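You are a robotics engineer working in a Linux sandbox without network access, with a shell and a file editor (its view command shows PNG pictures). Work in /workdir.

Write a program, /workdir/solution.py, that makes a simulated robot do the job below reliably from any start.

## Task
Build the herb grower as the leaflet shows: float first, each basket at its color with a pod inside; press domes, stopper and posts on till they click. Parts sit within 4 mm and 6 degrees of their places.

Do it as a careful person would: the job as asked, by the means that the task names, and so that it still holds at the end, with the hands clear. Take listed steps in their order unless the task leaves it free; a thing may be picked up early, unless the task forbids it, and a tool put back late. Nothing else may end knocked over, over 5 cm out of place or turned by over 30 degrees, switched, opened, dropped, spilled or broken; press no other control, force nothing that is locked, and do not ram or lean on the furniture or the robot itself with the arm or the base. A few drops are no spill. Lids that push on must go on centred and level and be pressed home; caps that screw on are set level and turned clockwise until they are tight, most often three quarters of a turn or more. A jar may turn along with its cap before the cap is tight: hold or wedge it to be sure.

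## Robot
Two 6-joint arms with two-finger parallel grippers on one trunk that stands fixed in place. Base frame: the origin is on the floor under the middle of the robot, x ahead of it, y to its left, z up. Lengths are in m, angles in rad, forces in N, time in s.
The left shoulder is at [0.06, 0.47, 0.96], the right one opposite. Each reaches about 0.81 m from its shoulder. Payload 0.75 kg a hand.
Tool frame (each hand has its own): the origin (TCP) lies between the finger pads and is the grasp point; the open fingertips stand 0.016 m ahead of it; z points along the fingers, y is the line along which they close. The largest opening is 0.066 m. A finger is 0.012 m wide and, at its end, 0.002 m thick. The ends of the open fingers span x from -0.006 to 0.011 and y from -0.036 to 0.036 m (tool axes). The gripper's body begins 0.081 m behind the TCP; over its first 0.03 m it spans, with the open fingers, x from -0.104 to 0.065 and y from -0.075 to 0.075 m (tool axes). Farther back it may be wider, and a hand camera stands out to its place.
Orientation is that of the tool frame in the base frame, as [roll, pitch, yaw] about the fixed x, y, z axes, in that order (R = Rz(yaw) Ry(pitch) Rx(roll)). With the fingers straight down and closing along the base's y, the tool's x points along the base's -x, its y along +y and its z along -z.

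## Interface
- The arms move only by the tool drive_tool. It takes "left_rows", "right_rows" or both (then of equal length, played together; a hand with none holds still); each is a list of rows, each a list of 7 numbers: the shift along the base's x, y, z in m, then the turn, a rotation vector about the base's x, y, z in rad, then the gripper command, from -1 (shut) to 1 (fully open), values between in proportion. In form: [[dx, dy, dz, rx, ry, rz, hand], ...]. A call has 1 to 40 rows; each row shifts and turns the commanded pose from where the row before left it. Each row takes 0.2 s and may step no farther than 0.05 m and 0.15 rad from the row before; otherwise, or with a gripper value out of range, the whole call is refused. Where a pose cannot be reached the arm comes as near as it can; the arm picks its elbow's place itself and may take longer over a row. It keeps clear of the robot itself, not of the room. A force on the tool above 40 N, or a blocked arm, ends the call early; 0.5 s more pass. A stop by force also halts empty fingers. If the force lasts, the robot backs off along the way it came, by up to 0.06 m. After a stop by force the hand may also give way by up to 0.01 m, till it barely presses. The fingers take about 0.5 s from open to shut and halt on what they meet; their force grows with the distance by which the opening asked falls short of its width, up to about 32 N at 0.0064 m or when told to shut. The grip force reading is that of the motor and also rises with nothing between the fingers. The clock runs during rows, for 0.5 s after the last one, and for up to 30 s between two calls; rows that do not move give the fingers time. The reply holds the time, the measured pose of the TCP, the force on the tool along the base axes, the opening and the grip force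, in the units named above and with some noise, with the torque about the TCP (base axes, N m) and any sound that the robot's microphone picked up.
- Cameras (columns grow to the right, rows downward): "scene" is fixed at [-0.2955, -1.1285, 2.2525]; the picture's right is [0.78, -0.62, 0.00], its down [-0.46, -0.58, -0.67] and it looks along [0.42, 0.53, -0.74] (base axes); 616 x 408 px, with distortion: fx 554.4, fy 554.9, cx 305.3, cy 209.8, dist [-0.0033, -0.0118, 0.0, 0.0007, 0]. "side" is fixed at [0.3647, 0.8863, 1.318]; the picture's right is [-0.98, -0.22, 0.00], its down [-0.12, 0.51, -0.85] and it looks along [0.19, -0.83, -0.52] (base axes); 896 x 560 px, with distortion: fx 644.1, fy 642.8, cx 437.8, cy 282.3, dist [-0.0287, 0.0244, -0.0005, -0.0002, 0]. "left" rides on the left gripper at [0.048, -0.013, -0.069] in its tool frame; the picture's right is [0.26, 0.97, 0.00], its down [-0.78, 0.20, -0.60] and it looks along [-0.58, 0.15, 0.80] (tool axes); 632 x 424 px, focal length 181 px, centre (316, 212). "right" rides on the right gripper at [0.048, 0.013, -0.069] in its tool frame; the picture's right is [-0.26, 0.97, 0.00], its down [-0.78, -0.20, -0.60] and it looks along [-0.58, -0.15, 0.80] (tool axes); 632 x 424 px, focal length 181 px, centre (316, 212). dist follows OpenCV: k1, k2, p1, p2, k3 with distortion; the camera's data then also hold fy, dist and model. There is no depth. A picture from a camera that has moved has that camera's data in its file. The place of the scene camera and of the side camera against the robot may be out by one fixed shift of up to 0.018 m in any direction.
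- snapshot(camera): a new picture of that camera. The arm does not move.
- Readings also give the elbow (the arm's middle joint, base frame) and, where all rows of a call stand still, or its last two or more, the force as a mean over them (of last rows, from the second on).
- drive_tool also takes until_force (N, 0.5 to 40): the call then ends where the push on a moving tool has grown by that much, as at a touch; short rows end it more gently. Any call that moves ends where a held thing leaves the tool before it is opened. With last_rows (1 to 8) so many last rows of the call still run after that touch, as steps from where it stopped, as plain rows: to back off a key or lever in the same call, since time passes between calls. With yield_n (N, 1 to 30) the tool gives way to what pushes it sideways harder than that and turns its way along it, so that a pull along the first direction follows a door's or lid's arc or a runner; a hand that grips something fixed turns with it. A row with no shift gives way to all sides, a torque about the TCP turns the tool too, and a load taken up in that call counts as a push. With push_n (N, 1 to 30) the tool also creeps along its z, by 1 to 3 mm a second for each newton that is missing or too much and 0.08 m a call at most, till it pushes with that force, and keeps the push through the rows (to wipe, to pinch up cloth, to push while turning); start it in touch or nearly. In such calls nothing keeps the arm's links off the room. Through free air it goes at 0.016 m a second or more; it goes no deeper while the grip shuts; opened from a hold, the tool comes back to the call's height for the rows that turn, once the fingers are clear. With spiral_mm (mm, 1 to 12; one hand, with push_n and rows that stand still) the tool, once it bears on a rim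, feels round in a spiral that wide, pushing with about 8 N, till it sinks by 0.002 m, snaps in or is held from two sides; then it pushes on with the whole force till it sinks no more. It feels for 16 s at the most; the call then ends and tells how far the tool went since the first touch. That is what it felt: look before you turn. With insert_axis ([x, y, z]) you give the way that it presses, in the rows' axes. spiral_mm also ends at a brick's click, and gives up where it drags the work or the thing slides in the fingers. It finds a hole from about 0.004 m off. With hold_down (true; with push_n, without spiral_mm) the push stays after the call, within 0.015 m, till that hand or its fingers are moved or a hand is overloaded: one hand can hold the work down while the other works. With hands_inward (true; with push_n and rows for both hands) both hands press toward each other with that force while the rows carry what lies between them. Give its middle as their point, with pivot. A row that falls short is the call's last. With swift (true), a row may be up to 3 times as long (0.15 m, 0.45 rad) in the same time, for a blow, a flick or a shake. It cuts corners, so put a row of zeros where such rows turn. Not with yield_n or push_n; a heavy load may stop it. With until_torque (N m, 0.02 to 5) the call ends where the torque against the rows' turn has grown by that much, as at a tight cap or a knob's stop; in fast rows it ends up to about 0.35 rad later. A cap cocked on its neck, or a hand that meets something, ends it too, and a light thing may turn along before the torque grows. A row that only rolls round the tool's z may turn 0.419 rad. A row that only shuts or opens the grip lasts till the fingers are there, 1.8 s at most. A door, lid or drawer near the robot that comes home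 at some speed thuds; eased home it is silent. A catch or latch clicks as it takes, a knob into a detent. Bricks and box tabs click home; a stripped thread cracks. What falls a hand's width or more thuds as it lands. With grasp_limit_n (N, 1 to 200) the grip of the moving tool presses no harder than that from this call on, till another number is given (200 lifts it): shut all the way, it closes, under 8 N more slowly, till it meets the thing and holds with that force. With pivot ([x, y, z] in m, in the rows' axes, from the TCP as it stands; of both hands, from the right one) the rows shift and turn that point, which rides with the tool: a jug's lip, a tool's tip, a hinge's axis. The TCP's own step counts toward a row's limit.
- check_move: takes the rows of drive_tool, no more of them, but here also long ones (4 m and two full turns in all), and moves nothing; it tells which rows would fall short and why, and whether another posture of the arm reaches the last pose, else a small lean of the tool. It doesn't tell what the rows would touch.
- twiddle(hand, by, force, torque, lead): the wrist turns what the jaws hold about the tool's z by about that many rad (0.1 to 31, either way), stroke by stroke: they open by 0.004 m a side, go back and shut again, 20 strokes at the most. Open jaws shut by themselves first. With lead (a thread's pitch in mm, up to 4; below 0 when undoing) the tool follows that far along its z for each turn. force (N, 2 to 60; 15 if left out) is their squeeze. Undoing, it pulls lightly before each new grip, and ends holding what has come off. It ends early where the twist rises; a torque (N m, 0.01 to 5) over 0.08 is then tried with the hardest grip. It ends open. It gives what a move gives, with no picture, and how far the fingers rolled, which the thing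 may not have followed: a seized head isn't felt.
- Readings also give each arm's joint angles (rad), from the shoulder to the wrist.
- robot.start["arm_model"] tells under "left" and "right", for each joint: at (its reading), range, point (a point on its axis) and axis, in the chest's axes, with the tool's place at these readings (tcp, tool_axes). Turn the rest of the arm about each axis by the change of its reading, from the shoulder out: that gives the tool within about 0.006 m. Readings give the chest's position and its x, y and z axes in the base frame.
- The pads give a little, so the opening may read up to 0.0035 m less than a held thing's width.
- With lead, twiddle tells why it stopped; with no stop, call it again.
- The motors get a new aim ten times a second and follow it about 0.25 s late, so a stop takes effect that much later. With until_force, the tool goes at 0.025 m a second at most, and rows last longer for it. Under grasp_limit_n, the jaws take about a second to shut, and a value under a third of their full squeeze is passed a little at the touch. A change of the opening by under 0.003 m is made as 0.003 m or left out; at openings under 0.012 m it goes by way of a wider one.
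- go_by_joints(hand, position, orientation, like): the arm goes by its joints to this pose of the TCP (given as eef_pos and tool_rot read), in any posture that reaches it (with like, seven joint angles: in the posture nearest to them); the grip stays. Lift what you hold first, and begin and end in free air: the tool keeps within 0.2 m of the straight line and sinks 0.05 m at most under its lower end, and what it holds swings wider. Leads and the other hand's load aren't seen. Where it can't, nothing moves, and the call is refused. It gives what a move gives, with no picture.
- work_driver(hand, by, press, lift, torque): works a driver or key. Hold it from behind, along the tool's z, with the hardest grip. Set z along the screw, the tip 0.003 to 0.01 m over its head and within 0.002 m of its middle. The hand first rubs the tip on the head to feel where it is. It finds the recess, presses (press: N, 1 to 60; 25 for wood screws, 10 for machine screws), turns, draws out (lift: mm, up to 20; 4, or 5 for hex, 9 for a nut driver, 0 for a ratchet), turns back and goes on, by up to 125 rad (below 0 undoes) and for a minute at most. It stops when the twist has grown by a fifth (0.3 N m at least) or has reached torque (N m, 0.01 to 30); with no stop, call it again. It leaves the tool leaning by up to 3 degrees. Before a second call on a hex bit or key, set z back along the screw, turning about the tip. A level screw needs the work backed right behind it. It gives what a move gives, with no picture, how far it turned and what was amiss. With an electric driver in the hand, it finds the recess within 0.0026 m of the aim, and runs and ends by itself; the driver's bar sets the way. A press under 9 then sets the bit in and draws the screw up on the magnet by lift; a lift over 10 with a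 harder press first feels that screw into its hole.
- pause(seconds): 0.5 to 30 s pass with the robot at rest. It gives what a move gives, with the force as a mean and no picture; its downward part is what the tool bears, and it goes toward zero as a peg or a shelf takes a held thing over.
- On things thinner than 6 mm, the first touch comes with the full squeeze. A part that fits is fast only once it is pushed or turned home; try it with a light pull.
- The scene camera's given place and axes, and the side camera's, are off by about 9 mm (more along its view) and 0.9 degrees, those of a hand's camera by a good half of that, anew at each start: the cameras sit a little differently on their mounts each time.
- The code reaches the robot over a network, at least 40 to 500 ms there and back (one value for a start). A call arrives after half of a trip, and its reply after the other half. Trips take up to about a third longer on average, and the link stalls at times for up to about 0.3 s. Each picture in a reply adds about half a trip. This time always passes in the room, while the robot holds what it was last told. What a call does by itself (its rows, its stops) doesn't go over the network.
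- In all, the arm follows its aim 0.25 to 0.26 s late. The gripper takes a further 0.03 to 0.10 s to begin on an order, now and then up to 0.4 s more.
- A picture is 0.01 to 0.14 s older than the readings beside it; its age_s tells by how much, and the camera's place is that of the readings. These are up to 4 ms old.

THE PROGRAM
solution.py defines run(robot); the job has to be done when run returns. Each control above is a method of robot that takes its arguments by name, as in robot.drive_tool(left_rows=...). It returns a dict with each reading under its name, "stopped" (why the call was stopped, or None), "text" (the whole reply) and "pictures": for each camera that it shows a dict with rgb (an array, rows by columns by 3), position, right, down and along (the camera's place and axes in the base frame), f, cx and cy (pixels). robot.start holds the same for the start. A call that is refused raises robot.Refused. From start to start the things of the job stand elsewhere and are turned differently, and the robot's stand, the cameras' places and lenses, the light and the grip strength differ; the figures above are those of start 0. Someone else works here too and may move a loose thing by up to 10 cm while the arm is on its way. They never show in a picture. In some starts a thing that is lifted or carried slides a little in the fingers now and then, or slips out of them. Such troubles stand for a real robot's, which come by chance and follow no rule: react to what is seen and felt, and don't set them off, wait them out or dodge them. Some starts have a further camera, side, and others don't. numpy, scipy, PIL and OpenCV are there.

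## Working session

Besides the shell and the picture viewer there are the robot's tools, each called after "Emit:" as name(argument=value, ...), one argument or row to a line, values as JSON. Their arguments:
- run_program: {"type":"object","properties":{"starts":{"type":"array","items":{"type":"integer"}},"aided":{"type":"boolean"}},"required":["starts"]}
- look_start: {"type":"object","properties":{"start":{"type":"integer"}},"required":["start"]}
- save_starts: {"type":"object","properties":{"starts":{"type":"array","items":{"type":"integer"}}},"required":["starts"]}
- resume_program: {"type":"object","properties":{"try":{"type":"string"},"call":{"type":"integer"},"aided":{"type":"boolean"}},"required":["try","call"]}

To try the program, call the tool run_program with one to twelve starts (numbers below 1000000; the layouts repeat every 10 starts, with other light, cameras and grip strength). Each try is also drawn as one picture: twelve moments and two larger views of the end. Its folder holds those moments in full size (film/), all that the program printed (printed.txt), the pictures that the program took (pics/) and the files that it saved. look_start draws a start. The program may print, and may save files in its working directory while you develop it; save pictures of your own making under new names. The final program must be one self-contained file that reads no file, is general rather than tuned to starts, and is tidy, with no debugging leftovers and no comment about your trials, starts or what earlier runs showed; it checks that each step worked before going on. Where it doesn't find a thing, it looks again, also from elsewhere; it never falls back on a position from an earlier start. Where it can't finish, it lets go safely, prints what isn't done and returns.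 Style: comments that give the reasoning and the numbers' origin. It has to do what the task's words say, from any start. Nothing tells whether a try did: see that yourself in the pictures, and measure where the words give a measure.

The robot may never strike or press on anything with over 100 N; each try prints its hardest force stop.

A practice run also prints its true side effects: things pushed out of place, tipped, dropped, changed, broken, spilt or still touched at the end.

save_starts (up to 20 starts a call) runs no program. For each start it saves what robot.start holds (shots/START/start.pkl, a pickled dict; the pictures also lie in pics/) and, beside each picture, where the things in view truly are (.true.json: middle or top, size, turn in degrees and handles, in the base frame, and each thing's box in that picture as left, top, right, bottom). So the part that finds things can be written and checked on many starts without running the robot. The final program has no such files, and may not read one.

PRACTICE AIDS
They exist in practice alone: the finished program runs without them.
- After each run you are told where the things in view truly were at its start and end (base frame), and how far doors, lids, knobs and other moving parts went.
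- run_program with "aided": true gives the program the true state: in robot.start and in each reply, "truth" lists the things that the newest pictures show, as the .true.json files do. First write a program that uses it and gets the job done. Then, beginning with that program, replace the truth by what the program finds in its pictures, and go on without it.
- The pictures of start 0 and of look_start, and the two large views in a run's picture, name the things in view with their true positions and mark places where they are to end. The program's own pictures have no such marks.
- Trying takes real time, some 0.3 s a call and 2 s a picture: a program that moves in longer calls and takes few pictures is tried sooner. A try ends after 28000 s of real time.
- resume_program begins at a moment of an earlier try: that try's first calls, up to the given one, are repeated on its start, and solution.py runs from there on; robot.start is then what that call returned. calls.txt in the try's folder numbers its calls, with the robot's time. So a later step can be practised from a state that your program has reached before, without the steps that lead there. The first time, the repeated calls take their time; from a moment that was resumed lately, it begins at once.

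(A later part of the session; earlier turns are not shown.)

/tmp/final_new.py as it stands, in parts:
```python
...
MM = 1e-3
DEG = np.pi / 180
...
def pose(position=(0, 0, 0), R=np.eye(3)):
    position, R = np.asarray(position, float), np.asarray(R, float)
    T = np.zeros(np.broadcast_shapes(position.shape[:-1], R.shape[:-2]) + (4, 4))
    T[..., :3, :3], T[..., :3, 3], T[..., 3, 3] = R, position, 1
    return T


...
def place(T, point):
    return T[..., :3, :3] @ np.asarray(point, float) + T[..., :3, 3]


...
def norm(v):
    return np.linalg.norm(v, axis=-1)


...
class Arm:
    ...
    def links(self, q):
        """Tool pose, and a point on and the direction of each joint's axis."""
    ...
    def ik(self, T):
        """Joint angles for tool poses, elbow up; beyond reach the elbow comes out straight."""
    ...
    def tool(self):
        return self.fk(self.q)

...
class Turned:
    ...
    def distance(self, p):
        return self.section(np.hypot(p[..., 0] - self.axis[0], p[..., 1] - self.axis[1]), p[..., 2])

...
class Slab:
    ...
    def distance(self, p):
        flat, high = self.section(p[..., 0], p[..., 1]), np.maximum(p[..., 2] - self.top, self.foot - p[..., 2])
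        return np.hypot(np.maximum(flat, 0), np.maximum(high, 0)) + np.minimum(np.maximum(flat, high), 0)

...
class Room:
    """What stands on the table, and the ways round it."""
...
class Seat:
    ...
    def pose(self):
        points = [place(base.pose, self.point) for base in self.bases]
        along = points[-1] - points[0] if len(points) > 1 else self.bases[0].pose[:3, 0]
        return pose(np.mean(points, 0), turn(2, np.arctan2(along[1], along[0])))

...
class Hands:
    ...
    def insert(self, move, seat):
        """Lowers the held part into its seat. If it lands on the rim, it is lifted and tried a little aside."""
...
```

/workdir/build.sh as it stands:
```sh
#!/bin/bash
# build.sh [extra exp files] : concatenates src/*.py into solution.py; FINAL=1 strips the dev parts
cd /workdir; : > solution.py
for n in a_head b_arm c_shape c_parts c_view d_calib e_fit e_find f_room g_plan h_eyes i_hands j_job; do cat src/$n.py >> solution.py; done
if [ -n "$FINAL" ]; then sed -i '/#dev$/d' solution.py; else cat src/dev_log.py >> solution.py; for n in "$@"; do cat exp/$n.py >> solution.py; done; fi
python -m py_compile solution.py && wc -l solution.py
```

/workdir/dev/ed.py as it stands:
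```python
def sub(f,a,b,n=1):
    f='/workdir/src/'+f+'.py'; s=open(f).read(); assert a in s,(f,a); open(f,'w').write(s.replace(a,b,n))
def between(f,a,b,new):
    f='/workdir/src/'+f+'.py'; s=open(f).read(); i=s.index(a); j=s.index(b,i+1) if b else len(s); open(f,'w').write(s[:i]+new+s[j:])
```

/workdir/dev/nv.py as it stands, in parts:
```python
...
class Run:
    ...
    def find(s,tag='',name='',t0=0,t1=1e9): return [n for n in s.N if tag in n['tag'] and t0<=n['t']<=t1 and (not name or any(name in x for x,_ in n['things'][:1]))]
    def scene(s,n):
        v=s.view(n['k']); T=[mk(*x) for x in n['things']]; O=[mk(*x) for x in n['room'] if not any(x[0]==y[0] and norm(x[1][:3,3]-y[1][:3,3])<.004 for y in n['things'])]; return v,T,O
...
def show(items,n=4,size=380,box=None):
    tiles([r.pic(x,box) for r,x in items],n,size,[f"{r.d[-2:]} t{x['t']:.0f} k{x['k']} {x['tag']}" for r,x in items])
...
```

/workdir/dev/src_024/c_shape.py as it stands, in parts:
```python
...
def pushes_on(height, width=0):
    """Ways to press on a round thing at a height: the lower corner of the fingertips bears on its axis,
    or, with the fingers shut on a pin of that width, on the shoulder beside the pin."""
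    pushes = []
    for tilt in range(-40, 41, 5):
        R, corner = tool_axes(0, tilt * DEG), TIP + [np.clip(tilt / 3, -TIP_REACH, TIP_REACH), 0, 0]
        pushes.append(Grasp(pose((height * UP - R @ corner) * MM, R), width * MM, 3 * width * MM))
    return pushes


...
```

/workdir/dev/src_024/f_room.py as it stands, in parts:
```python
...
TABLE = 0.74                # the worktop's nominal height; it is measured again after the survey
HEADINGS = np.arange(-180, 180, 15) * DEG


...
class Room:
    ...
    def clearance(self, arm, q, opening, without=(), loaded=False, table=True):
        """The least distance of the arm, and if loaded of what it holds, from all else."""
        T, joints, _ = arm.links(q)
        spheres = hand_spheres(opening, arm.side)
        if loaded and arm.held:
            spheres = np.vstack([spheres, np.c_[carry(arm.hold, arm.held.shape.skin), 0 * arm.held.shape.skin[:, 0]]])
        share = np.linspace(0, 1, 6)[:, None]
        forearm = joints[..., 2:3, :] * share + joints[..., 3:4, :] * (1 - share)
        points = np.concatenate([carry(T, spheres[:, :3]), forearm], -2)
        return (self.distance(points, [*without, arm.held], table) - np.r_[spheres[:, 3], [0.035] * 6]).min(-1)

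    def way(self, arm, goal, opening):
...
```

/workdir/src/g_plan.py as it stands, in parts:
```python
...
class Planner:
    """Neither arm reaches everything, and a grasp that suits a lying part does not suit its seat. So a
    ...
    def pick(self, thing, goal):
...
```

```bash
cd /workdir && cat > /tmp/e2.py <<'EOF'
import sys; sys.path.insert(0,'dev')
from ed import *
sub('f_room','''HEADINGS = np.arange(-180, 180, 15) * DEG
''','''SHELF = (0.18, 0.833)       # x and z of the front edge of the shelf that the robot's arms stand on
HEADINGS = np.arange(-180, 180, 15) * DEG
''')
sub('f_room','''        return (self.distance(points, [*without, arm.held], table) - np.r_[spheres[:, 3], [0.035] * 6]).min(-1)
''','''        things = (self.distance(points, [*without, arm.held], table) - np.r_[spheres[:, 3], [0.035] * 6]).min(-1)
        # Of all the arm only the wrist comes near the shelf; its motor stands out by 50 mm, and it may sag by 8.
        return np.minimum(things, norm(np.maximum(joints[..., 3, ::2] - SHELF, 0)) - 0.058)
''')
sub('c_shape','''    for tilt in range(-40, 41, 5):
        R, corner''','''    for tilt in range(-40, 56, 5):
        R, corner''')
EOF
python /tmp/e2.py && ./build.sh && grep -l "leant" runs/*/out.txt runs/*/printed.txt 2>/dev/null | head -20; cat dev/fake2.py | head -70
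```

```text
2684 solution.py
runs/024_start433/out.txt
# kinematic stand-in with blind vision stubs: catches plain bugs in planning/handling. usage: fake2.py 20 21 ..
import sys,os,pickle,numpy as np,time
sys.path.insert(0,'/workdir/dev')
from fake import *
D='/tmp/f'+sys.argv[1]; os.makedirs(D,exist_ok=True); os.chdir(D)
for k in('pose','norm','UP','MM','DEG','lean_of'): globals()[k]=G[k]
def go(s):
    r=R(f'/workdir/runs/007_start{s}'); F=pickle.load(open(f'/workdir/runs/007_start{s}/found.pkl','rb')); G['_D'].clear()
    for p in r.start['pictures'].values(): p['rgb']=np.zeros((424,632,3),np.uint8)
    def stock(j):
        by={}
        for n,T in F: by.setdefault(n,[]).append(T)
        for n,L in dict(trough=[j.trough],deck=[j.deck],lamp=[j.lamp],float=[j.float],stopper=[j.stopper],pod=j.pods,dome=j.domes,post=j.posts,small=j.trays[:1],large=j.trays[1:],leaflet=[j.leaflet],**{c:[b] for c,b in zip(G['COLOURS'],j.baskets)}).items():
            for t,T in zip(L,by[n]):
                t.pose=T; t.pose=G['levelled'](t); j.room.things.append(t)
        j.room.table=np.mean([t.pose[2,3] for t in j.trays]); j.room.work=[j.trough]
        t=j.stopper; on=j.room.distance((t.middle*[1,1,0]+(j.room.table+.004)*UP)[None],[t],False)[0]<0
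        t.pose=t.shape.resting(t.middle*[1,1,0]+(j.room.table+.008*on)*UP,*((np.pi/2,np.arctan2(t.pose[1,2],t.pose[0,2])) if s in(25,26) else ()))
        if j.lamp.pose[:3,0]@j.deck.pose[:3,0]<0: j.lamp.pose=j.lamp.pose@pose(R=G['turn'](2,np.pi))
        for a in j.arms: a.paints=np.float32(list(G['PAINTS'].values())); j.hands.rise(a,max(1.04-a.tcp[2],.005))
    G['Job'].take_stock=stock
    G['fit']=lambda t,*a,**k:1.; G['likeness']=lambda *a:.5; G['guesses']=lambda *a:[]; G['Eyes'].find_post=lambda *a:True; G['fit_post']=lambda *a,**k:(2,1)
    take=G.setdefault('_take',G['Hands'].take)
    def take2(h,t,m): r.w=m.grasp.width or .03; return take(h,t,m)
    G['Hands'].take=take2
    drive=r.drive_tool
    def d2(**kw):
        o=drive(**kw)
        for h in r.a:
            if o[h+'_grip_width']<1e-4: o[h+'_grip_width']=r.w
        o['text']='heard: snap' if np.random.rand()<.15 else ''; return o
    r.drive_tool=d2; G['note']=lambda *a:0
    t=time.time(); G['run'](r); print(s,'sim',round(r.t),'cpu',round(time.time()-t)); os.system(f"grep -v '!' out.txt > out{s}.txt; grep -E 'TROUBLE|pull|improv' out{s}.txt")
for s in sys.argv[1:]: go(int(s))
```

```bash
cd /workdir && grep -n -B12 -A3 "leant" runs/024_start433/out.txt | cut -c1-200 | head -60; (python dev/fake2.py 20 21 22 23 24 > /tmp/fa.txt 2>&1 &) ; python dev/fake2.py 25 26 27 28 29 > /tmp/fb.txt 2>&1; sleep 15; cat /tmp/fa.txt /tmp/fb.txt | cut -c1-150
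```

```text
532-1300 set down [-0.   1.   0.6  5.  -4.6 -0.8] [378.   24.  737.9]
533-1305 confirm pod 0.55 0.24 [ 0.4  0.2 -0. ] [-0.   0.   0.3]
534-1305   [144] set down
535-1305 pick pod left 1.2
536-1325 locate pod 0.84 0.8 lean 86.35 [356.6  20.5 751.7] [-22.7  -4.9  -9.7]
537-1325   [146] inspect
538-1325   [146] inspect
539-1325 confirm stopper 0.91 0.85 [-0.1 -0.1  0. ] [0. 0. 0.]
540-1325 pick pod left 4.2
541-1329 confirm pod 0.81 0.71 [-0.2 -0.7 -0.1] [ 0.   0.9 -0. ]
542-1329   [147] hover
543-1336 down [-2.5  1.3 -3.4  8.   2.6 -1.9] tilt 55.55
544:1337    ! 579 left hand out of reach, approached as far as the arm can: row 1 (row 1: the arm would meet the robot's body; short by 0.004 m and 0.0 rad) | the left wrist leant on something, up to 
545-1337 down [-2.9  0.6 -3.1  8.9  4.6 -4.9] tilt 55.55
546:1339    ! 580 the left wrist leant on something, up to 5 N
547:1341    ! 581 the left wrist leant on something, up to 6 N
548-1341 TROUBLE the fingers did not close well on the pod
549-1348 locate pod 0.82 0.74 lean 86.64 [356.7  18.6 751.9] [ 0.3 -1.3  0.3]
550-1348   [149] inspect
551-1348   [149] inspect
552-1348 confirm stopper 0.94 0.89 [-0.1  0.4  0.5] [ 0.   0.  -0.4]
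553-1348 pick pod left 4.25
554-1353 confirm pod 0.82 0.61 [-0.3 -0.8 -0.1] [-0.4  0.9 -0.8]
555-1353   [150] hover
556:1357    ! 589 the left wrist leant on something, up to 6 N
557:1358    ! 590 the left wrist leant on something, up to 5 N
558-1358 down [ -5.   -0.8  -9.6   3.4   3.8 -12.7] tilt 56.26
559:1360    ! 591 the left wrist leant on something, up to 6 N
560:1361    ! 592 the left wrist leant on something, up to 6 N
561-1361 down [ -6.4  -2.1 -10.5 -12.3   0.6  -8.4] tilt 56.26
562-1365 TROUBLE the fingers did not close well on the pod
563-1373 locate pod 0.83 0.73 lean 87.76 [356.7  18.5 752.3] [0.3 0.7 0.5]
15 pull? worst inf 1.12 [-60.  60.   0.   0.   0.   0.]
45 pull? worst 1.12 1.12 [-0. -0.  0.  0.  0.  0.]
640 improvise yellow basket [24.  6.  0. 11. 17. 41. 46. 48.] 3.9
16 pull? worst 6.11 1.97 [-0. 40.  0.  0.  0. 60.]
54 pull? worst 1.97 1.97 [-0. -0.  0.  0.  0.  0.]
14 pull? worst inf 3.74 [-100.   20.    0.    0.    0.   30.]
56 pull? worst 3.74 3.74 [-0. -0.  0.  0.  0.  0.]
14 pull? worst 0.3 0.3 [-0. -0.  0.  0.  0.  0.]
18 pull? worst 2.02 0.33 [-40.  -0.   0.   0.   0.  15.]
20 sim 2047 cpu 44
21 sim 1883 cpu 35
22 sim 1376 cpu 27
23 sim 1918 cpu 35
24 sim 1980 cpu 32
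14 pull? worst 10.16 0.4 [-80.  20.   0.   0.   0.  15.]
46 pull? worst 0.4 0.4 [-0. -0.  0.  0.  0.  0.]
13 pull? worst 0.5 0.5 [-0. -0.  0.  0.  0.  0.]
17 pull? worst 2.1 0.88 [-40.  20.   0.   0.   0.   0.]
14 pull? worst 2.9 0.43 [-80.  40.   0.   0.   0.   0.]
17 pull? worst inf 1.12 [ -0.  20.   0.   0.   0. -15.]
54 pull? worst 1.12 1.12 [-0. -0.  0.  0.  0.  0.]
586 improvise yellow basket [ 46.   6.  -1.  14.  -9.  52. -31.  66.] 3.5
25 sim 2152 cpu 38
26 sim 1942 cpu 36
27 sim 2049 cpu 39
28 sim 1869 cpu 33
29 sim 1894 cpu 35
```

```bash
cd /workdir/dev && sed -n 515,533p ../runs/024_start433/out.txt | cut -c1-170; cat > t433.py <<'EOF'
from nv import *
r=Run('024_start433'); n=r.find('hover','pod',1350,1356)[0]; v,T,O=r.scene(n)
room=Room(); room.things=T+O; room.table=np.mean([t.pose[2,3] for t in room.things if 'tray' in t.name])
arms=[r.arms['left'],r.arms['right']]; [setattr(a,'held',None) for a in arms]; P=Planner(room,arms); th=T[0]
print(th.pose[:3,2],th.middle)
for b in [t for t in O if 'basket' in t.name]:
    goal=pose(place(b.pose,np.array((0,0,29))*MM))
    m=P.pick(th,goal); q=m.arm.ik(m.tool); w=m.arm.links(q)[1][3]
    print(b.name,m.arm.name,round(m.cost,2),'tilt',np.degrees(np.arccos(-m.tool[2,2])),'wrist',w*1000,m.grasp.width,m.last)
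show([(r,x) for x in r.find('','pod',1290,1335)],3,480)
EOF
python t433.py
```

```text
1253 confirm pod 0.87 0.61 [ 1.   0.4 -0. ] [ 0.   0.  -0.1]
1253   [141] hover
1259 down [ 0.2 -0.5 -3.8 -0.5 -4.  -0.8] tilt 20.0
1262 down [ 2.6  0.8  7.6  2.5 -9.3  2. ] tilt 20.0
1264 down [-0.6 -0.4 -1.9 -1.4  3.3  0.3] tilt 20.0
1267 shut pod 23.8 24.5 5.4 [-1.9 -1.5 -8.3 -4.7  5.1 -1. ]
1271 down [ 1.7  0.3  3.5  1.1 -6.6  1. ] tilt 20.0
1274 down [-0.2 -0.5  0.4 -2.2  0.6  1.1] tilt 20.0
1276 shut pod 22.6 24.5 5.7 [ 0.1 -0.3  0.  -1.4 -1.2  0.9]
1278 in hand pod 0 0.54 0.41 first 0.54 0.41 [-0.4  0.4  0.2] [ 0.2 -0.   0.1] w 22.6
1278   [142] held
1278 picked pod askew True False -1.9 0.54
1278 place pod right False 1.85
1294 in hand pod 0 0.66 0.48 first 0.66 0.48 [0.1 0.1 0.2] [-0.   0.  -0.1] w 22.6
1294   [143] held
1298 lower 3.0 4.71 [ 0.   1.   4.7  1.4 -3.6 -1.2] [-6.5, -13.5, 4.3]
1300 lower -2.5 0.62 [-0.   1.   0.6  5.  -4.6 -0.8] [-1.5, 0.0, 6.2]
1300 set down [-0.   1.   0.6  5.  -4.6 -0.8] [378.   24.  737.9]
1305 confirm pod 0.55 0.24 [ 0.4  0.2 -0. ] [-0.   0.   0.3]
[-1.  -0.2  0.1] [0.4 0.  0.8]
green basket left 4.53 tilt 40.80718972228242 wrist [207.2 -30.4 911.5] 0.0245 False
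purple basket left 4.31 tilt 40.80718972228242 wrist [207.2 -30.4 911.5] 0.0245 False
yellow basket left 4.31 tilt 40.80718972228242 wrist [207.2 -30.4 911.5] 0.0245 False
red basket left 4.31 tilt 40.80718972228242 wrist [207.2 -30.4 911.5] 0.0245 False
```

View /workdir/v/a.png

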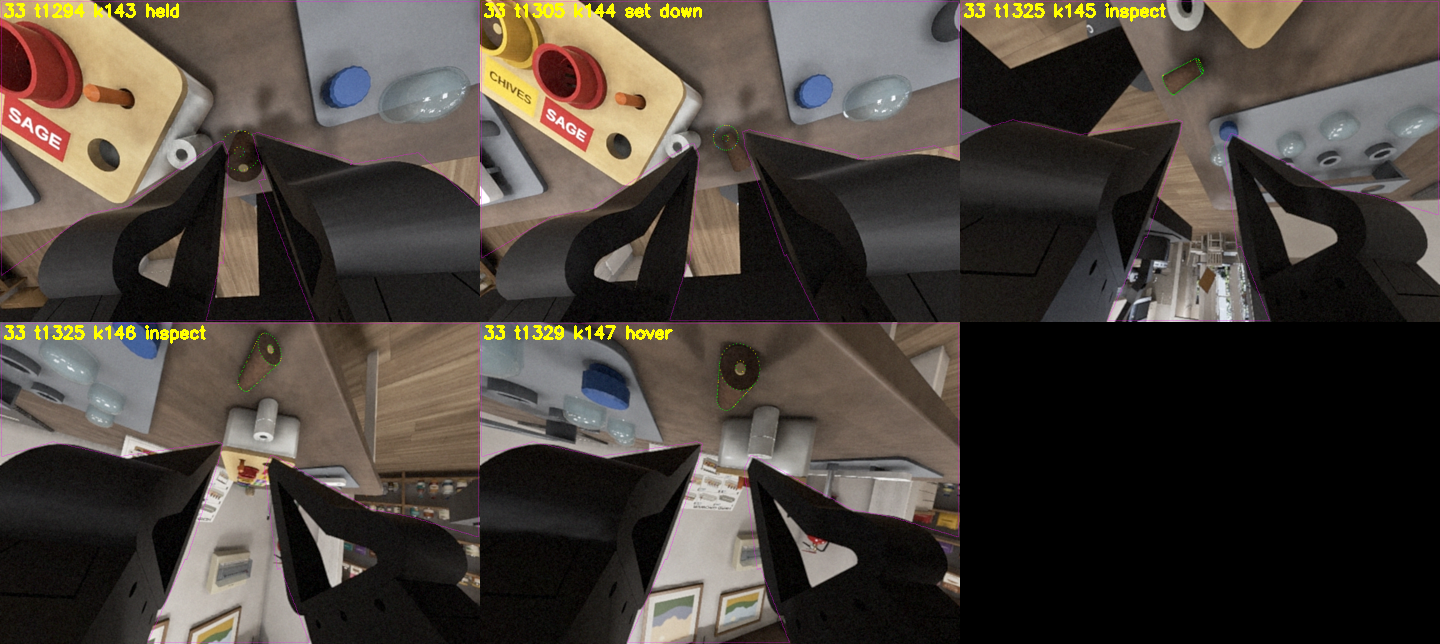

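```bash
cd /workdir && rm -rf dev/src_025 && cp -r src dev/src_025 && ./build.sh && df -h /workdir | tail -1
```

```text
2684 solution.py
/dev/vda        252G   18G   64G  22% /
```

Emit:
run_program(
  starts=[450,451,452,453,454,455,456,457,458,459,463,468],
  aided=true,
)

```text
start 450: the program ran to its end; ended at 2149 s after 1005 calls; force stops 0; side effects: none; picture: runs/025_start450/film.png
truly, at the start (base frame, m): stoneware trough middle [0.559, 0.074, 0.773], turned 27.0 degrees; level float middle [0.561, -0.13, 0.79], turned -98.0 degrees; planting deck middle [0.571, 0.437, 0.761], turned 0.0 degrees; green seed basket middle [0.665, -0.387, 0.769], turned -19.0 degrees; peat pod middle [0.457, -0.257, 0.771], turned -90.0 degrees; purple seed basket middle [0.457, -0.327, 0.781], turned -90.0 degrees; peat pod middle [0.533, -0.257, 0.771], turned -90.0 degrees; yellow seed basket middle [0.77, -0.344, 0.758], turned -129.0 degrees; peat pod middle [0.581, -0.26, 0.771], turned 80.0 degrees; red seed basket middle [0.533, -0.327, 0.781], turned -90.0 degrees; peat pod middle [0.685, -0.257, 0.771], turned -90.0 degrees; lamp bar middle [0.571, 0.33, 0.768], turned 0.0 degrees; humidity dome middle [0.457, -0.19, 0.764], turned -90.0 degrees; humidity dome middle [0.533, -0.19, 0.764], turned -90.0 degrees; humidity dome middle [0.609, -0.19, 0.764], turned -90.0 degrees; humidity dome middle [0.719, -0.176, 0.764], turned 108.0 degrees
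truly, at the end (base frame, m): stoneware trough middle [0.498, 0.132, 0.773], turned 26.0 degrees; level float middle [0.581, 0.197, 0.79], turned -95.0 degrees; planting deck middle [0.498, 0.132, 0.807], turned 26.0 degrees; green seed basket middle [0.405, 0.095, 0.801], turned -161.0 degrees; peat pod middle [0.405, 0.094, 0.8], turned 121.0 degrees; purple seed basket middle [0.453, 0.118, 0.801], turned -131.0 degrees; peat pod middle [0.452, 0.118, 0.8], turned 126.0 degrees; yellow seed basket middle [0.498, 0.14, 0.801], turned 67.0 degrees; peat pod middle [0.498, 0.139, 0.8], turned -66.0 degrees; red seed basket middle [0.544, 0.164, 0.801], turned -20.0 degrees; peat pod middle [0.544, 0.164, 0.8], turned -80.0 degrees; lamp bar middle [0.499, 0.132, 0.938], turned 26.0 degrees; humidity dome middle [0.405, 0.095, 0.834], turned 113.0 degrees; humidity dome middle [0.453, 0.118, 0.834], turned 114.0 degrees; humidity dome middle [0.498, 0.14, 0.834], turned -123.0 degrees; humidity dome middle [0.544, 0.164, 0.834], turned 159.0 degrees

start 451: the program ran to its end; ended at 2165 s after 971 calls; force stops 0; side effects: none; picture: runs/025_start451/film.png
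truly, at the start (base frame, m): stoneware trough middle [0.497, 0.064, 0.773], turned -37.0 degrees; level float middle [0.62, -0.147, 0.79], turned 109.0 degrees; planting deck middle [0.571, 0.437, 0.761], turned 0.0 degrees; green seed basket middle [0.609, -0.347, 0.781], turned -90.0 degrees; peat pod middle [0.412, -0.271, 0.771], turned -2.0 degrees; purple seed basket middle [0.457, -0.347, 0.781], turned -90.0 degrees; peat pod middle [0.496, -0.291, 0.771], turned -178.0 degrees; yellow seed basket middle [0.685, -0.347, 0.781], turned -90.0 degrees; peat pod middle [0.609, -0.277, 0.771], turned -90.0 degrees; red seed basket middle [0.533, -0.347, 0.781], turned -90.0 degrees; peat pod middle [0.724, -0.28, 0.771], turned 167.0 degrees; lamp bar middle [0.571, 0.33, 0.768], turned 0.0 degrees; humidity dome middle [0.457, -0.21, 0.764], turned -90.0 degrees; humidity dome middle [0.533, -0.21, 0.764], turned -90.0 degrees; humidity dome middle [0.609, -0.21, 0.764], turned -90.0 degrees; humidity dome middle [0.685, -0.21, 0.764], turned -90.0 degrees
truly, at the end (base frame, m): stoneware trough middle [0.474, 0.106, 0.773], turned 5.0 degrees; level float middle [0.574, 0.138, 0.79], turned 173.0 degrees; planting deck middle [0.474, 0.106, 0.807], turned 5.0 degrees; green seed basket middle [0.374, 0.104, 0.801], turned 110.0 degrees; peat pod middle [0.374, 0.103, 0.8], turned -175.0 degrees; purple seed basket middle [0.427, 0.108, 0.801], turned 110.0 degrees; peat pod middle [0.427, 0.109, 0.8], turned 13.0 degrees; yellow seed basket middle [0.478, 0.113, 0.801], turned -103.0 degrees; peat pod middle [0.478, 0.114, 0.8], turned -155.0 degrees; red seed basket middle [0.53, 0.118, 0.801], turned 4.0 degrees; peat pod middle [0.53, 0.118, 0.8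], turned -154.0 degrees; lamp bar middle [0.475, 0.107, 0.938], turned 5.0 degrees; humidity dome middle [0.374, 0.104, 0.834], turned 84.0 degrees; humidity dome middle [0.427, 0.108, 0.834], turned 83.0 degrees; humidity dome middle [0.478, 0.113, 0.834], turned 115.0 degrees; humidity dome middle [0.53, 0.118, 0.834], turned -47.0 degrees

start 452: the program ran to its end; ended at 1481 s after 622 calls; force stops 0; side effects: none; picture: runs/025_start452/film.png
truly, at the start (base frame, m): stoneware trough middle [0.572, 0.001, 0.773], turned -133.0 degrees; level float middle [0.649, -0.194, 0.79], turned 100.0 degrees; planting deck middle [0.623, 0.389, 0.761], turned 1.0 degrees; green seed basket middle [0.659, -0.397, 0.781], turned -90.0 degrees; peat pod middle [0.535, -0.359, 0.772], turned -82.0 degrees; purple seed basket middle [0.418, -0.379, 0.754], turned 96.0 degrees; peat pod middle [0.583, -0.327, 0.771], turned -90.0 degrees; yellow seed basket middle [0.735, -0.397, 0.781], turned -90.0 degrees; peat pod middle [0.627, -0.319, 0.771], turned -7.0 degrees; red seed basket middle [0.583, -0.397, 0.781], turned -90.0 degrees; peat pod middle [0.761, -0.341, 0.771], turned 155.0 degrees; lamp bar middle [0.626, 0.282, 0.768], turned 1.0 degrees; humidity dome middle [0.501, -0.282, 0.764], turned 17.0 degrees; humidity dome middle [0.583, -0.26, 0.764], turned -90.0 degrees; humidity dome middle [0.659, -0.26, 0.764], turned -90.0 degrees; humidity dome middle [0.736, -0.283, 0.764], turned -160.0 degrees
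truly, at the end (base frame, m): stoneware trough middle [0.464, 0.033, 0.773], turned -110.0 degrees; level float middle [0.448, -0.071, 0.791], turned 180.0 degrees; planting deck middle [0.462, 0.033, 0.81], turned -112.0 degrees; green seed basket middle [0.506, 0.122, 0.804], turned -15.0 degrees; peat pod middle [0.507, 0.123, 0.802], turned 2.0 degrees; purple seed basket middle [0.488, 0.075, 0.804], turned -35.0 degrees; peat pod middle [0.489, 0.074, 0.802], turned 28.0 degrees; yellow seed basket middle [0.469, 0.027, 0.804], turned -70.0 degrees; peat pod middle [0.469, 0.026, 0.802], turned 62.0 degrees; red seed basket middle [0.221, -0.03, 0.063], turned -42.0 degrees; peat pod middle [0.76, -0.341, 0.771], turned 153.0 degrees; lamp bar middle [0.626, 0.282, 0.768], turned 1.0 degrees; humidity dome middle [0.501, -0.282, 0.764], turned 17.0 degrees; humidity dome middle [0.583, -0.26, 0.764], turned -90.0 degrees; humidity dome middle [0.659, -0.26, 0.764], turned -90.0 degrees; humidity dome middle [0.736, -0.283, 0.764], turned -160.0 degrees
Traceback (most recent call last):
  File "solution.py", line 2655, in run
    job.build()
    ~~~~~~~~~^^
  File "solution.py", line 2635, in build
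    self.mount(thing, seat)
    ~~~~~~~~~~^^^^^^^^^^^^^
  File "solution.py", line 2592, in mount
    self.advance(thing, seat)
    ~~~~~~~~~~~~^^^^^^^^^^^^^
  File "solution.py", line 2547, in advance
    self.hands.insert(move, seat) if move.last else self.hands.set_down(holder, move.tool, holder.hold)
    ~~~~~~~~~~~~~~~~~^^^^^^^^^^^^
  File "solution.py", line 2250, in insert
    views.append(self.line_up(arm, tool, seat, views))
                 ~~~~~~~~~~~~^^^^^^^^^^^^^^^^^^^^^^^^
  File "solution.py", line 2241, in line_up
    raise Trouble(f"the {base.name} is not in its place")
<run_path>.Trouble: the red basket is not in its place
Stopped because the red basket is not in its place. Not done: pod in the red basket, dome on the green basket, dome on the purple basket, dome on the yellow basket, dome on the red basket, stopper, post, post, lamp bar.

start 453: the program ran to its end; ended at 2261 s after 1038 calls; force stops 1, the hardest at 40 N; side effects: none; picture: runs/025_start453/film.png
truly, at the start (base frame, m): stoneware trough middle [0.491, 0.167, 0.773], turned -140.0 degrees; level float middle [0.612, -0.057, 0.79], turned -86.0 degrees; planting deck middle [0.521, 0.537, 0.761], turned 0.0 degrees; green seed basket middle [0.587, -0.251, 0.781], turned -86.0 degrees; peat pod middle [0.385, -0.19, 0.771], turned 175.0 degrees; purple seed basket middle [0.436, -0.261, 0.781], turned -86.0 degrees; peat pod middle [0.452, -0.134, 0.771], turned -7.0 degrees; yellow seed basket middle [0.663, -0.245, 0.781], turned -86.0 degrees; peat pod middle [0.582, -0.181, 0.771], turned -86.0 degrees; red seed basket middle [0.511, -0.256, 0.781], turned -86.0 degrees; peat pod middle [0.658, -0.176, 0.771], turned -86.0 degrees; lamp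 bar middle [0.521, 0.43, 0.768], turned 0.0 degrees; humidity dome middle [0.38, -0.122, 0.764], turned -41.0 degrees; humidity dome middle [0.502, -0.119, 0.764], turned -86.0 degrees; humidity dome middle [0.559, -0.093, 0.764], turned 167.0 degrees; humidity dome middle [0.653, -0.109, 0.764], turned -86.0 degrees
truly, at the end (base frame, m): stoneware trough middle [0.49, 0.168, 0.773], turned -140.0 degrees; level float middle [0.426, 0.085, 0.79], turned -75.0 degrees; planting deck middle [0.489, 0.168, 0.807], turned -140.0 degrees; green seed basket middle [0.571, 0.225, 0.801], turned 96.0 degrees; peat pod middle [0.572, 0.226, 0.8], turned -10.0 degrees; purple seed basket middle [0.532, 0.193, 0.801], turned -35.0 degrees; peat pod middle [0.533, 0.193, 0.8], turned 134.0 degrees; yellow seed basket middle [0.491, 0.159, 0.801], turned -27.0 degrees; peat pod middle [0.492, 0.158, 0.8], turned -36.0 degrees; red seed basket middle [0.452, 0.125, 0.801], turned -37.0 degrees; peat pod middle [0.453, 0.125, 0.8], turned -36.0 degrees; lamp bar middle [0.487, 0.168, 0.938], turned -140.0 degrees; humidity dome middle [0.571, 0.225, 0.834], turned -169.0 degrees; humidity dome middle [0.532, 0.193, 0.834], turned -51.0 degrees; humidity dome middle [0.491, 0.159, 0.834], turned -162.0 degrees; humidity dome middle [0.452, 0.125, 0.834], turned -57.0 degrees

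start 454: the program ran to its end; ended at 2689 s after 1171 calls; force stops 0; side effects: none; picture: runs/025_start454/film.png
truly, at the start (base frame, m): stoneware trough middle [0.538, 0.169, 0.773], turned -151.0 degrees; level float middle [0.591, -0.038, 0.79], turned -111.0 degrees; planting deck middle [0.571, 0.537, 0.761], turned 0.0 degrees; green seed basket middle [0.609, -0.247, 0.781], turned -90.0 degrees; peat pod middle [0.422, -0.195, 0.771], turned 45.0 degrees; purple seed basket middle [0.457, -0.247, 0.781], turned -90.0 degrees; peat pod middle [0.533, -0.177, 0.771], turned -90.0 degrees; yellow seed basket middle [0.78, -0.281, 0.757], turned -113.0 degrees; peat pod middle [0.585, -0.188, 0.771], turned -7.0 degrees; red seed basket middle [0.533, -0.247, 0.781], turned -90.0 degrees; peat pod middle [0.685, -0.177, 0.771], turned -90.0 degrees; lamp bar middle [0.571, 0.43, 0.768], turned 0.0 degrees; humidity dome middle [0.4, -0.114, 0.762], turned -161.0 degrees; humidity dome middle [0.553, -0.092, 0.764], turned 6.0 degrees; humidity dome middle [0.609, -0.11, 0.764], turned -90.0 degrees; humidity dome middle [0.685, -0.11, 0.764], turned -90.0 degrees
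truly, at the end (base frame, m): stoneware trough middle [0.538, 0.17, 0.773], turned -150.0 degrees; level float middle [0.46, 0.1, 0.79], turned -82.0 degrees; planting deck middle [0.538, 0.171, 0.807], turned -150.0 degrees; green seed basket middle [0.63, 0.213, 0.801], turned 75.0 degrees; peat pod middle [0.63, 0.213, 0.8], turned -39.0 degrees; purple seed basket middle [0.584, 0.189, 0.801], turned -135.0 degrees; peat pod middle [0.585, 0.189, 0.8], turned 117.0 degrees; yellow seed basket middle [0.539, 0.163, 0.801], turned 169.0 degrees; peat pod middle [0.54, 0.163, 0.8], turned 102.0 degrees; red seed basket middle [0.494, 0.136, 0.801], turned 81.0 degrees; peat pod middle [0.494, 0.135, 0.8], turned -119.0 degrees; lamp bar middle [0.537, 0.171, 0.938], turned -150.0 degrees; humidity dome middle [0.63, 0.213, 0.834], turned -78.0 degrees; humidity dome middle [0.584, 0.189, 0.834], turned -86.0 degrees; humidity dome middle [0.539, 0.163, 0.834], turned 8.0 degrees; humidity dome middle [0.494, 0.136, 0.834], turned -27.0 degrees

start 455: the program ran to its end; ended at 2202 s after 1039 calls; force stops 0; side effects: none; picture: runs/025_start455/film.png
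truly, at the start (base frame, m): stoneware trough middle [0.591, 0.194, 0.773], turned -157.0 degrees; level float middle [0.65, -0.06, 0.79], turned -90.0 degrees; planting deck middle [0.571, 0.537, 0.761], turned 0.0 degrees; green seed basket middle [0.613, -0.252, 0.781], turned -90.0 degrees; peat pod middle [0.488, -0.181, 0.771], turned 48.0 degrees; purple seed basket middle [0.461, -0.252, 0.781], turned -90.0 degrees; peat pod middle [0.537, -0.182, 0.771], turned -90.0 degrees; yellow seed basket middle [0.689, -0.252, 0.781], turned -90.0 degrees; peat pod middle [0.613, -0.182, 0.771], turned -90.0 degrees; red seed basket middle [0.537, -0.252, 0.781], turned -90.0 degrees; peat pod middle [0.689, -0.182, 0.771], turned -90.0 degrees; lamp bar middle [0.571, 0.43, 0.768], turned 0.0 degrees; humidity dome middle [0.427, -0.083, 0.764], turned -67.0 degrees; humidity dome middle [0.536, -0.115, 0.764], turned -90.0 degrees; humidity dome middle [0.612, -0.115, 0.764], turned -90.0 degrees; humidity dome middle [0.688, -0.115, 0.764], turned -90.0 degrees
truly, at the end (base frame, m): stoneware trough middle [0.522, 0.225, 0.773], turned -141.0 degrees; level float middle [0.457, 0.142, 0.79], turned -49.0 degrees; planting deck middle [0.522, 0.225, 0.807], turned -141.0 degrees; green seed basket middle [0.606, 0.281, 0.801], turned 21.0 degrees; peat pod middle [0.605, 0.281, 0.8], turned -49.0 degrees; purple seed basket middle [0.565, 0.249, 0.801], turned 163.0 degrees; peat pod middle [0.565, 0.248, 0.8], turned -22.0 degrees; yellow seed basket middle [0.525, 0.216, 0.801], turned -34.0 degrees; peat pod middle [0.525, 0.215, 0.8], turned -47.0 degrees; red seed basket middle [0.484, 0.183, 0.801], turned -35.0 degrees; peat pod middle [0.484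, 0.182, 0.8], turned -49.0 degrees; lamp bar middle [0.523, 0.224, 0.938], turned -140.0 degrees; humidity dome middle [0.606, 0.281, 0.834], turned 89.0 degrees; humidity dome middle [0.565, 0.249, 0.834], turned -60.0 degrees; humidity dome middle [0.525, 0.216, 0.834], turned -58.0 degrees; humidity dome middle [0.484, 0.183, 0.834], turned -57.0 degrees

start 456: the program ran to its end; ended at 3834 s after 1476 calls; force stops 0; side effects: none; picture: runs/025_start456/film.png
truly, at the start (base frame, m): stoneware trough middle [0.551, 0.208, 0.773], turned -131.0 degrees; level float middle [0.558, -0.005, 0.79], turned 153.0 degrees; planting deck middle [0.52, 0.589, 0.761], turned 4.0 degrees; green seed basket middle [0.563, -0.203, 0.781], turned -89.0 degrees; peat pod middle [0.383, -0.147, 0.771], turned 168.0 degrees; purple seed basket middle [0.411, -0.205, 0.781], turned -89.0 degrees; peat pod middle [0.486, -0.134, 0.771], turned -89.0 degrees; yellow seed basket middle [0.639, -0.202, 0.781], turned -89.0 degrees; peat pod middle [0.562, -0.133, 0.771], turned -89.0 degrees; red seed basket middle [0.487, -0.204, 0.781], turned -89.0 degrees; peat pod middle [0.638, -0.132, 0.771], turned -89.0 degrees; lamp bar middle [0.527, 0.482, 0.768], turned 4.0 degrees; humidity dome middle [0.38, -0.08, 0.764], turned -129.0 degrees; humidity dome middle [0.485, -0.067, 0.764], turned -89.0 degrees; humidity dome middle [0.561, -0.066, 0.764], turned -89.0 degrees; humidity dome middle [0.653, -0.034, 0.764], turned 32.0 degrees
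truly, at the end (base frame, m): stoneware trough middle [0.55, 0.21, 0.773], turned -131.0 degrees; level float middle [0.5, 0.117, 0.79], turned -151.0 degrees; planting deck middle [0.55, 0.209, 0.807], turned -131.0 degrees; green seed basket middle [0.623, 0.279, 0.801], turned -113.0 degrees; peat pod middle [0.624, 0.279, 0.8], turned 38.0 degrees; purple seed basket middle [0.588, 0.24, 0.801], turned -17.0 degrees; peat pod middle [0.589, 0.24, 0.8], turned 118.0 degrees; yellow seed basket middle [0.553, 0.201, 0.801], turned 156.0 degrees; peat pod middle [0.552, 0.201, 0.8], turned 119.0 degrees; red seed basket middle [0.52, 0.162, 0.801], turned -24.0 degrees; peat pod middle [0.52, 0.163, 0.8], turned -33.0 degrees; lamp bar middle [0.53, 0.475, 0.768], turned 8.0 degrees; humidity dome middle [0.623, 0.279, 0.834], turned -136.0 degrees; humidity dome middle [0.588, 0.24, 0.834], turned 167.0 degrees; humidity dome middle [0.553, 0.201, 0.834], turned -107.0 degrees; humidity dome middle [0.52, 0.162, 0.834], turned 73.0 degrees
Traceback (most recent call last):
  File "solution.py", line 2655, in run
    job.build()
    ~~~~~~~~~^^
  File "solution.py", line 2635, in build
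    self.mount(thing, seat)
    ~~~~~~~~~~^^^^^^^^^^^^^
  File "solution.py", line 2592, in mount
    self.advance(thing, seat)
    ~~~~~~~~~~~~^^^^^^^^^^^^^
  File "solution.py", line 2549, in advance
    self.eyes.inspect(thing, self.nearest_arm(thing))
    ~~~~~~~~~~~~~~~~~^^^^^^^^^^^^^^^^^^^^^^^^^^^^^^^^
  File "solution.py", line 1835, in inspect
    raise Trouble(f"the {thing.name} is nowhere to be seen")
<run_path>.Trouble: the post is nowhere to be seen
Stopped because the post is nowhere to be seen. Not done: post, post, lamp bar.

start 457: the program ran to its end; ended at 2110 s after 1041 calls; force stops 0; side effects: none; picture: runs/025_start457/film.png
truly, at the start (base frame, m): stoneware trough middle [0.502, 0.202, 0.773], turned -26.0 degrees; level float middle [0.562, 0.067, 0.753], turned 27.0 degrees; planting deck middle [0.522, 0.588, 0.761], turned 1.0 degrees; green seed basket middle [0.559, -0.202, 0.781], turned -90.0 degrees; peat pod middle [0.409, -0.056, 0.771], turned 96.0 degrees; purple seed basket middle [0.407, -0.201, 0.781], turned -90.0 degrees; peat pod middle [0.457, -0.122, 0.771], turned 44.0 degrees; yellow seed basket middle [0.727, -0.263, 0.757], turned -116.0 degrees; peat pod middle [0.511, -0.125, 0.771], turned -130.0 degrees; red seed basket middle [0.483, -0.202, 0.781], turned -90.0 degrees; peat pod middle [0.668, -0.141, 0.771], turned -116.0 degrees; lamp bar middle [0.525, 0.481, 0.768], turned 1.0 degrees; humidity dome middle [0.349, -0.073, 0.762], turned -15.0 degrees; humidity dome middle [0.484, -0.065, 0.764], turned -90.0 degrees; humidity dome middle [0.56, -0.065, 0.764], turned -90.0 degrees; humidity dome middle [0.661, -0.036, 0.764], turned -170.0 degrees
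truly, at the end (base frame, m): stoneware trough middle [0.501, 0.202, 0.773], turned -26.0 degrees; level float middle [0.603, 0.177, 0.79], turned -111.0 degrees; planting deck middle [0.501, 0.201, 0.807], turned -26.0 degrees; green seed basket middle [0.415, 0.252, 0.801], turned 77.0 degrees; peat pod middle [0.462, 0.229, 0.8], turned -103.0 degrees; purple seed basket middle [0.462, 0.229, 0.801], turned 77.0 degrees; peat pod middle [0.415, 0.253, 0.8], turned -162.0 degrees; yellow seed basket middle [0.51, 0.207, 0.801], turned 109.0 degrees; peat pod middle [0.509, 0.206, 0.8], turned 21.0 degrees; red seed basket middle [0.555, 0.184, 0.801], turned -175.0 degrees; peat pod middle [0.556, 0.184, 0.8], turned 144.0 degrees; lamp bar middle [0.503, 0.201, 0.938], turned -26.0 degrees; humidity dome middle [0.415, 0.252, 0.834], turned -41.0 degrees; humidity dome middle [0.462, 0.229, 0.834], turned 63.0 degrees; humidity dome middle [0.51, 0.207, 0.834], turned 58.0 degrees; humidity dome middle [0.555, 0.184, 0.834], turned 127.0 degrees

start 458: the program ran to its end; ended at 2215 s after 897 calls; force stops 0; side effects: none; picture: runs/025_start458/film.png
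truly, at the start (base frame, m): stoneware trough middle [0.55, 0.199, 0.773], turned -175.0 degrees; level float middle [0.564, 0.014, 0.79], turned -10.0 degrees; planting deck middle [0.521, 0.587, 0.761], turned 0.0 degrees; green seed basket middle [0.559, -0.197, 0.781], turned -90.0 degrees; peat pod middle [0.407, -0.127, 0.771], turned -90.0 degrees; purple seed basket middle [0.407, -0.197, 0.781], turned -90.0 degrees; peat pod middle [0.516, -0.128, 0.771], turned -79.0 degrees; yellow seed basket middle [0.685, -0.279, 0.758], turned 5.0 degrees; peat pod middle [0.559, -0.127, 0.771], turned -90.0 degrees; red seed basket middle [0.483, -0.197, 0.781], turned -90.0 degrees; peat pod middle [0.626, -0.154, 0.771], turned 151.0 degrees; lamp bar middle [0.521, 0.48, 0.768], turned 0.0 degrees; humidity dome middle [0.393, -0.064, 0.764], turned 32.0 degrees; humidity dome middle [0.483, -0.06, 0.764], turned -90.0 degrees; humidity dome middle [0.559, -0.06, 0.764], turned -90.0 degrees; humidity dome middle [0.634, -0.08, 0.764], turned 18.0 degrees
truly, at the end (base frame, m): stoneware trough middle [0.55, 0.199, 0.773], turned -175.0 degrees; level float middle [0.45, 0.167, 0.79], turned -2.0 degrees; planting deck middle [0.551, 0.199, 0.807], turned -175.0 degrees; green seed basket middle [0.651, 0.2, 0.801], turned -111.0 degrees; peat pod middle [0.651, 0.2, 0.8], turned -70.0 degrees; purple seed basket middle [0.6, 0.194, 0.801], turned -56.0 degrees; peat pod middle [0.601, 0.195, 0.8], turned 155.0 degrees; yellow seed basket middle [0.548, 0.189, 0.801], turned -7.0 degrees; peat pod middle [0.548, 0.189, 0.8], turned -74.0 degrees; red seed basket middle [0.497, 0.184, 0.801], turned -71.0 degrees; peat pod middle [0.497, 0.185, 0.8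], turned 161.0 degrees; lamp bar middle [0.551, 0.198, 0.938], turned -175.0 degrees; humidity dome middle [0.651, 0.2, 0.834], turned 90.0 degrees; humidity dome middle [0.6, 0.194, 0.834], turned -75.0 degrees; humidity dome middle [0.548, 0.189, 0.834], turned -88.0 degrees; humidity dome middle [0.497, 0.184, 0.834], turned 19.0 degrees

start 459: the program ran to its end; ended at 2195 s after 1002 calls; force stops 0; side effects: none; picture: runs/025_start459/film.png
truly, at the start (base frame, m): stoneware trough middle [0.489, 0.088, 0.773], turned 44.0 degrees; level float middle [0.581, -0.145, 0.79], turned -80.0 degrees; planting deck middle [0.571, 0.437, 0.761], turned 0.0 degrees; green seed basket middle [0.602, -0.355, 0.781], turned -91.0 degrees; peat pod middle [0.451, -0.282, 0.771], turned -91.0 degrees; purple seed basket middle [0.45, -0.352, 0.781], turned -91.0 degrees; peat pod middle [0.527, -0.283, 0.771], turned -91.0 degrees; yellow seed basket middle [0.756, -0.324, 0.758], turned 139.0 degrees; peat pod middle [0.603, -0.285, 0.771], turned -91.0 degrees; red seed basket middle [0.526, -0.353, 0.781], turned -91.0 degrees; peat pod middle [0.714, -0.306, 0.771], turned 128.0 degrees; lamp bar middle [0.571, 0.33, 0.768], turned 0.0 degrees; humidity dome middle [0.467, -0.226, 0.764], turned 161.0 degrees; humidity dome middle [0.529, -0.216, 0.764], turned -91.0 degrees; humidity dome middle [0.605, -0.218, 0.764], turned -91.0 degrees; humidity dome middle [0.681, -0.219, 0.764], turned -91.0 degrees
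truly, at the end (base frame, m): stoneware trough middle [0.479, 0.106, 0.773], turned 31.0 degrees; level float middle [0.556, 0.178, 0.79], turned -19.0 degrees; planting deck middle [0.48, 0.106, 0.807], turned 31.0 degrees; green seed basket middle [0.39, 0.062, 0.801], turned -12.0 degrees; peat pod middle [0.389, 0.061, 0.8], turned -11.0 degrees; purple seed basket middle [0.434, 0.087, 0.801], turned -75.0 degrees; peat pod middle [0.434, 0.087, 0.8], turned 120.0 degrees; yellow seed basket middle [0.479, 0.114, 0.801], turned 124.0 degrees; peat pod middle [0.479, 0.114, 0.8], turned -46.0 degrees; red seed basket middle [0.524, 0.141, 0.801], turned -165.0 degrees; peat pod middle [0.524, 0.142, 0.8], turned -148.0 degrees; lamp bar middle [0.479, 0.106, 0.938], turned 32.0 degrees; humidity dome middle [0.39, 0.062, 0.834], turned -125.0 degrees; humidity dome middle [0.434, 0.087, 0.834], turned -174.0 degrees; humidity dome middle [0.479, 0.114, 0.834], turned -110.0 degrees; humidity dome middle [0.524, 0.141, 0.834], turned -46.0 degrees

start 463: the program ran to its end; ended at 2054 s after 1007 calls; force stops 0; side effects: none; picture: runs/025_start463/film.png
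truly, at the start (base frame, m): stoneware trough middle [0.491, 0.167, 0.773], turned -140.0 degrees; level float middle [0.612, -0.057, 0.79], turned -86.0 degrees; planting deck middle [0.521, 0.537, 0.761], turned 0.0 degrees; green seed basket middle [0.587, -0.251, 0.781], turned -86.0 degrees; peat pod middle [0.385, -0.19, 0.771], turned 175.0 degrees; purple seed basket middle [0.436, -0.261, 0.781], turned -86.0 degrees; peat pod middle [0.452, -0.134, 0.771], turned -7.0 degrees; yellow seed basket middle [0.663, -0.245, 0.781], turned -86.0 degrees; peat pod middle [0.582, -0.181, 0.771], turned -86.0 degrees; red seed basket middle [0.511, -0.256, 0.781], turned -86.0 degrees; peat pod middle [0.658, -0.176, 0.771], turned -86.0 degrees; lamp bar middle [0.521, 0.43, 0.768], turned 0.0 degrees; humidity dome middle [0.38, -0.122, 0.764], turned -41.0 degrees; humidity dome middle [0.502, -0.119, 0.764], turned -86.0 degrees; humidity dome middle [0.559, -0.093, 0.764], turned 167.0 degrees; humidity dome middle [0.653, -0.109, 0.764], turned -86.0 degrees
truly, at the end (base frame, m): stoneware trough middle [0.49, 0.169, 0.773], turned -139.0 degrees; level float middle [0.427, 0.085, 0.79], turned -87.0 degrees; planting deck middle [0.491, 0.169, 0.807], turned -139.0 degrees; green seed basket middle [0.572, 0.227, 0.801], turned -162.0 degrees; peat pod middle [0.573, 0.227, 0.8], turned -5.0 degrees; purple seed basket middle [0.534, 0.194, 0.801], turned -34.0 degrees; peat pod middle [0.535, 0.193, 0.8], turned 61.0 degrees; yellow seed basket middle [0.493, 0.159, 0.801], turned -28.0 degrees; peat pod middle [0.494, 0.159, 0.8], turned -34.0 degrees; red seed basket middle [0.454, 0.125, 0.801], turned -30.0 degrees; peat pod middle [0.454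, 0.125, 0.8], turned -43.0 degrees; lamp bar middle [0.489, 0.167, 0.938], turned -139.0 degrees; humidity dome middle [0.572, 0.227, 0.834], turned -39.0 degrees; humidity dome middle [0.534, 0.194, 0.834], turned -44.0 degrees; humidity dome middle [0.493, 0.159, 0.834], turned -160.0 degrees; humidity dome middle [0.454, 0.125, 0.834], turned -58.0 degrees

start 468: the program ran to its end; ended at 1971 s after 921 calls; force stops 0; side effects: none; picture: runs/025_start468/film.png
truly, at the start (base frame, m): stoneware trough middle [0.55, 0.199, 0.773], turned -175.0 degrees; level float middle [0.564, 0.014, 0.79], turned -10.0 degrees; planting deck middle [0.521, 0.587, 0.761], turned 0.0 degrees; green seed basket middle [0.559, -0.197, 0.781], turned -90.0 degrees; peat pod middle [0.407, -0.127, 0.771], turned -90.0 degrees; purple seed basket middle [0.407, -0.197, 0.781], turned -90.0 degrees; peat pod middle [0.516, -0.128, 0.771], turned -79.0 degrees; yellow seed basket middle [0.686, -0.279, 0.758], turned 5.0 degrees; peat pod middle [0.559, -0.127, 0.771], turned -90.0 degrees; red seed basket middle [0.483, -0.197, 0.781], turned -90.0 degrees; peat pod middle [0.626, -0.154, 0.771], turned 151.0 degrees; lamp bar middle [0.521, 0.48, 0.768], turned 0.0 degrees; humidity dome middle [0.393, -0.064, 0.764], turned 32.0 degrees; humidity dome middle [0.483, -0.06, 0.764], turned -90.0 degrees; humidity dome middle [0.559, -0.06, 0.764], turned -90.0 degrees; humidity dome middle [0.634, -0.08, 0.764], turned 19.0 degrees
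truly, at the end (base frame, m): stoneware trough middle [0.549, 0.2, 0.773], turned -175.0 degrees; level float middle [0.448, 0.168, 0.79], turned -2.0 degrees; planting deck middle [0.549, 0.199, 0.807], turned -175.0 degrees; green seed basket middle [0.65, 0.2, 0.801], turned -112.0 degrees; peat pod middle [0.65, 0.199, 0.8], turned 165.0 degrees; purple seed basket middle [0.599, 0.195, 0.801], turned -40.0 degrees; peat pod middle [0.6, 0.195, 0.8], turned 162.0 degrees; yellow seed basket middle [0.546, 0.191, 0.801], turned 69.0 degrees; peat pod middle [0.546, 0.191, 0.8], turned -143.0 degrees; red seed basket middle [0.495, 0.186, 0.801], turned -74.0 degrees; peat pod middle [0.495, 0.186, 0.8], turned 164.0 degrees; lamp bar middle [0.549, 0.199, 0.938], turned -175.0 degrees; humidity dome middle [0.65, 0.2, 0.834], turned 67.0 degrees; humidity dome middle [0.599, 0.195, 0.834], turned -62.0 degrees; humidity dome middle [0.546, 0.191, 0.834], turned -46.0 degrees; humidity dome middle [0.495, 0.186, 0.834], turned 14.0 degrees
```

```bash
cd /workdir && for s in 450 451 452 453 454 455 456 457 458 459 463 468; do echo "== $s snaps $(grep -c 'heard: snap' runs/025_start$s/out.txt)"; grep "TROUBLE\|leant\|thud\|force on the tool\|left the tool" runs/025_start$s/out.txt | cut -c1-120 | uniq -f1 -c | head -12; done
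```

```text
== 450 snaps 7
== 451 snaps 7
== 452 snaps 0
      1 201 TROUBLE the trough is not where it was
      1 942    ! 399 heard: thud
      1 978 TROUBLE the trough is not where it was
     14 1211 TROUBLE the red basket is not in its place
== 453 snaps 7
      1 240    ! 96 stopped in row 6 (left hand): the held thing left the tool; the commanded pose is now the measured one
      1 240 TROUBLE the left arm was stopped on its way (stopped in row 6 (left hand): the held thing left the tool; the command
      1 528    ! 231 stopped in row 2 (left hand): the force on the tool passed its limit at 40 N (the readings are from after t
      1 598 TROUBLE the fingers did not close well on the green basket
      1 1934 TROUBLE the stopper does not click
== 454 snaps 7
      1 1567 TROUBLE the fingers did not close well on the dome
      1 1762 TROUBLE the dome does not go in
== 455 snaps 7
      1 940 TROUBLE the pod is not where it was
      2 1387 TROUBLE the dome is not where it was
== 456 snaps 5
      1 1761 TROUBLE the fingers did not close well on the dome
      1 2208 TROUBLE the fingers did not close well on the post
      2 2215 TROUBLE the post does not click
      1 2291 TROUBLE the fingers did not close well on the post
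      1 2298 TROUBLE the post does not click
      1 2434 TROUBLE the post is nowhere to be seen
      1 2682 TROUBLE the fingers did not close well on the post
      7 2814 TROUBLE the post is nowhere to be seen
== 457 snaps 7
      1 1664 TROUBLE the dome does not go in
== 458 snaps 7
== 459 snaps 7
      1 337 TROUBLE the trough is not where it was
== 463 snaps 7
      1 764 TROUBLE the fingers did not close well on the yellow basket
      1 1762 TROUBLE the fingers did not close well on the dome
== 468 snaps 7
```

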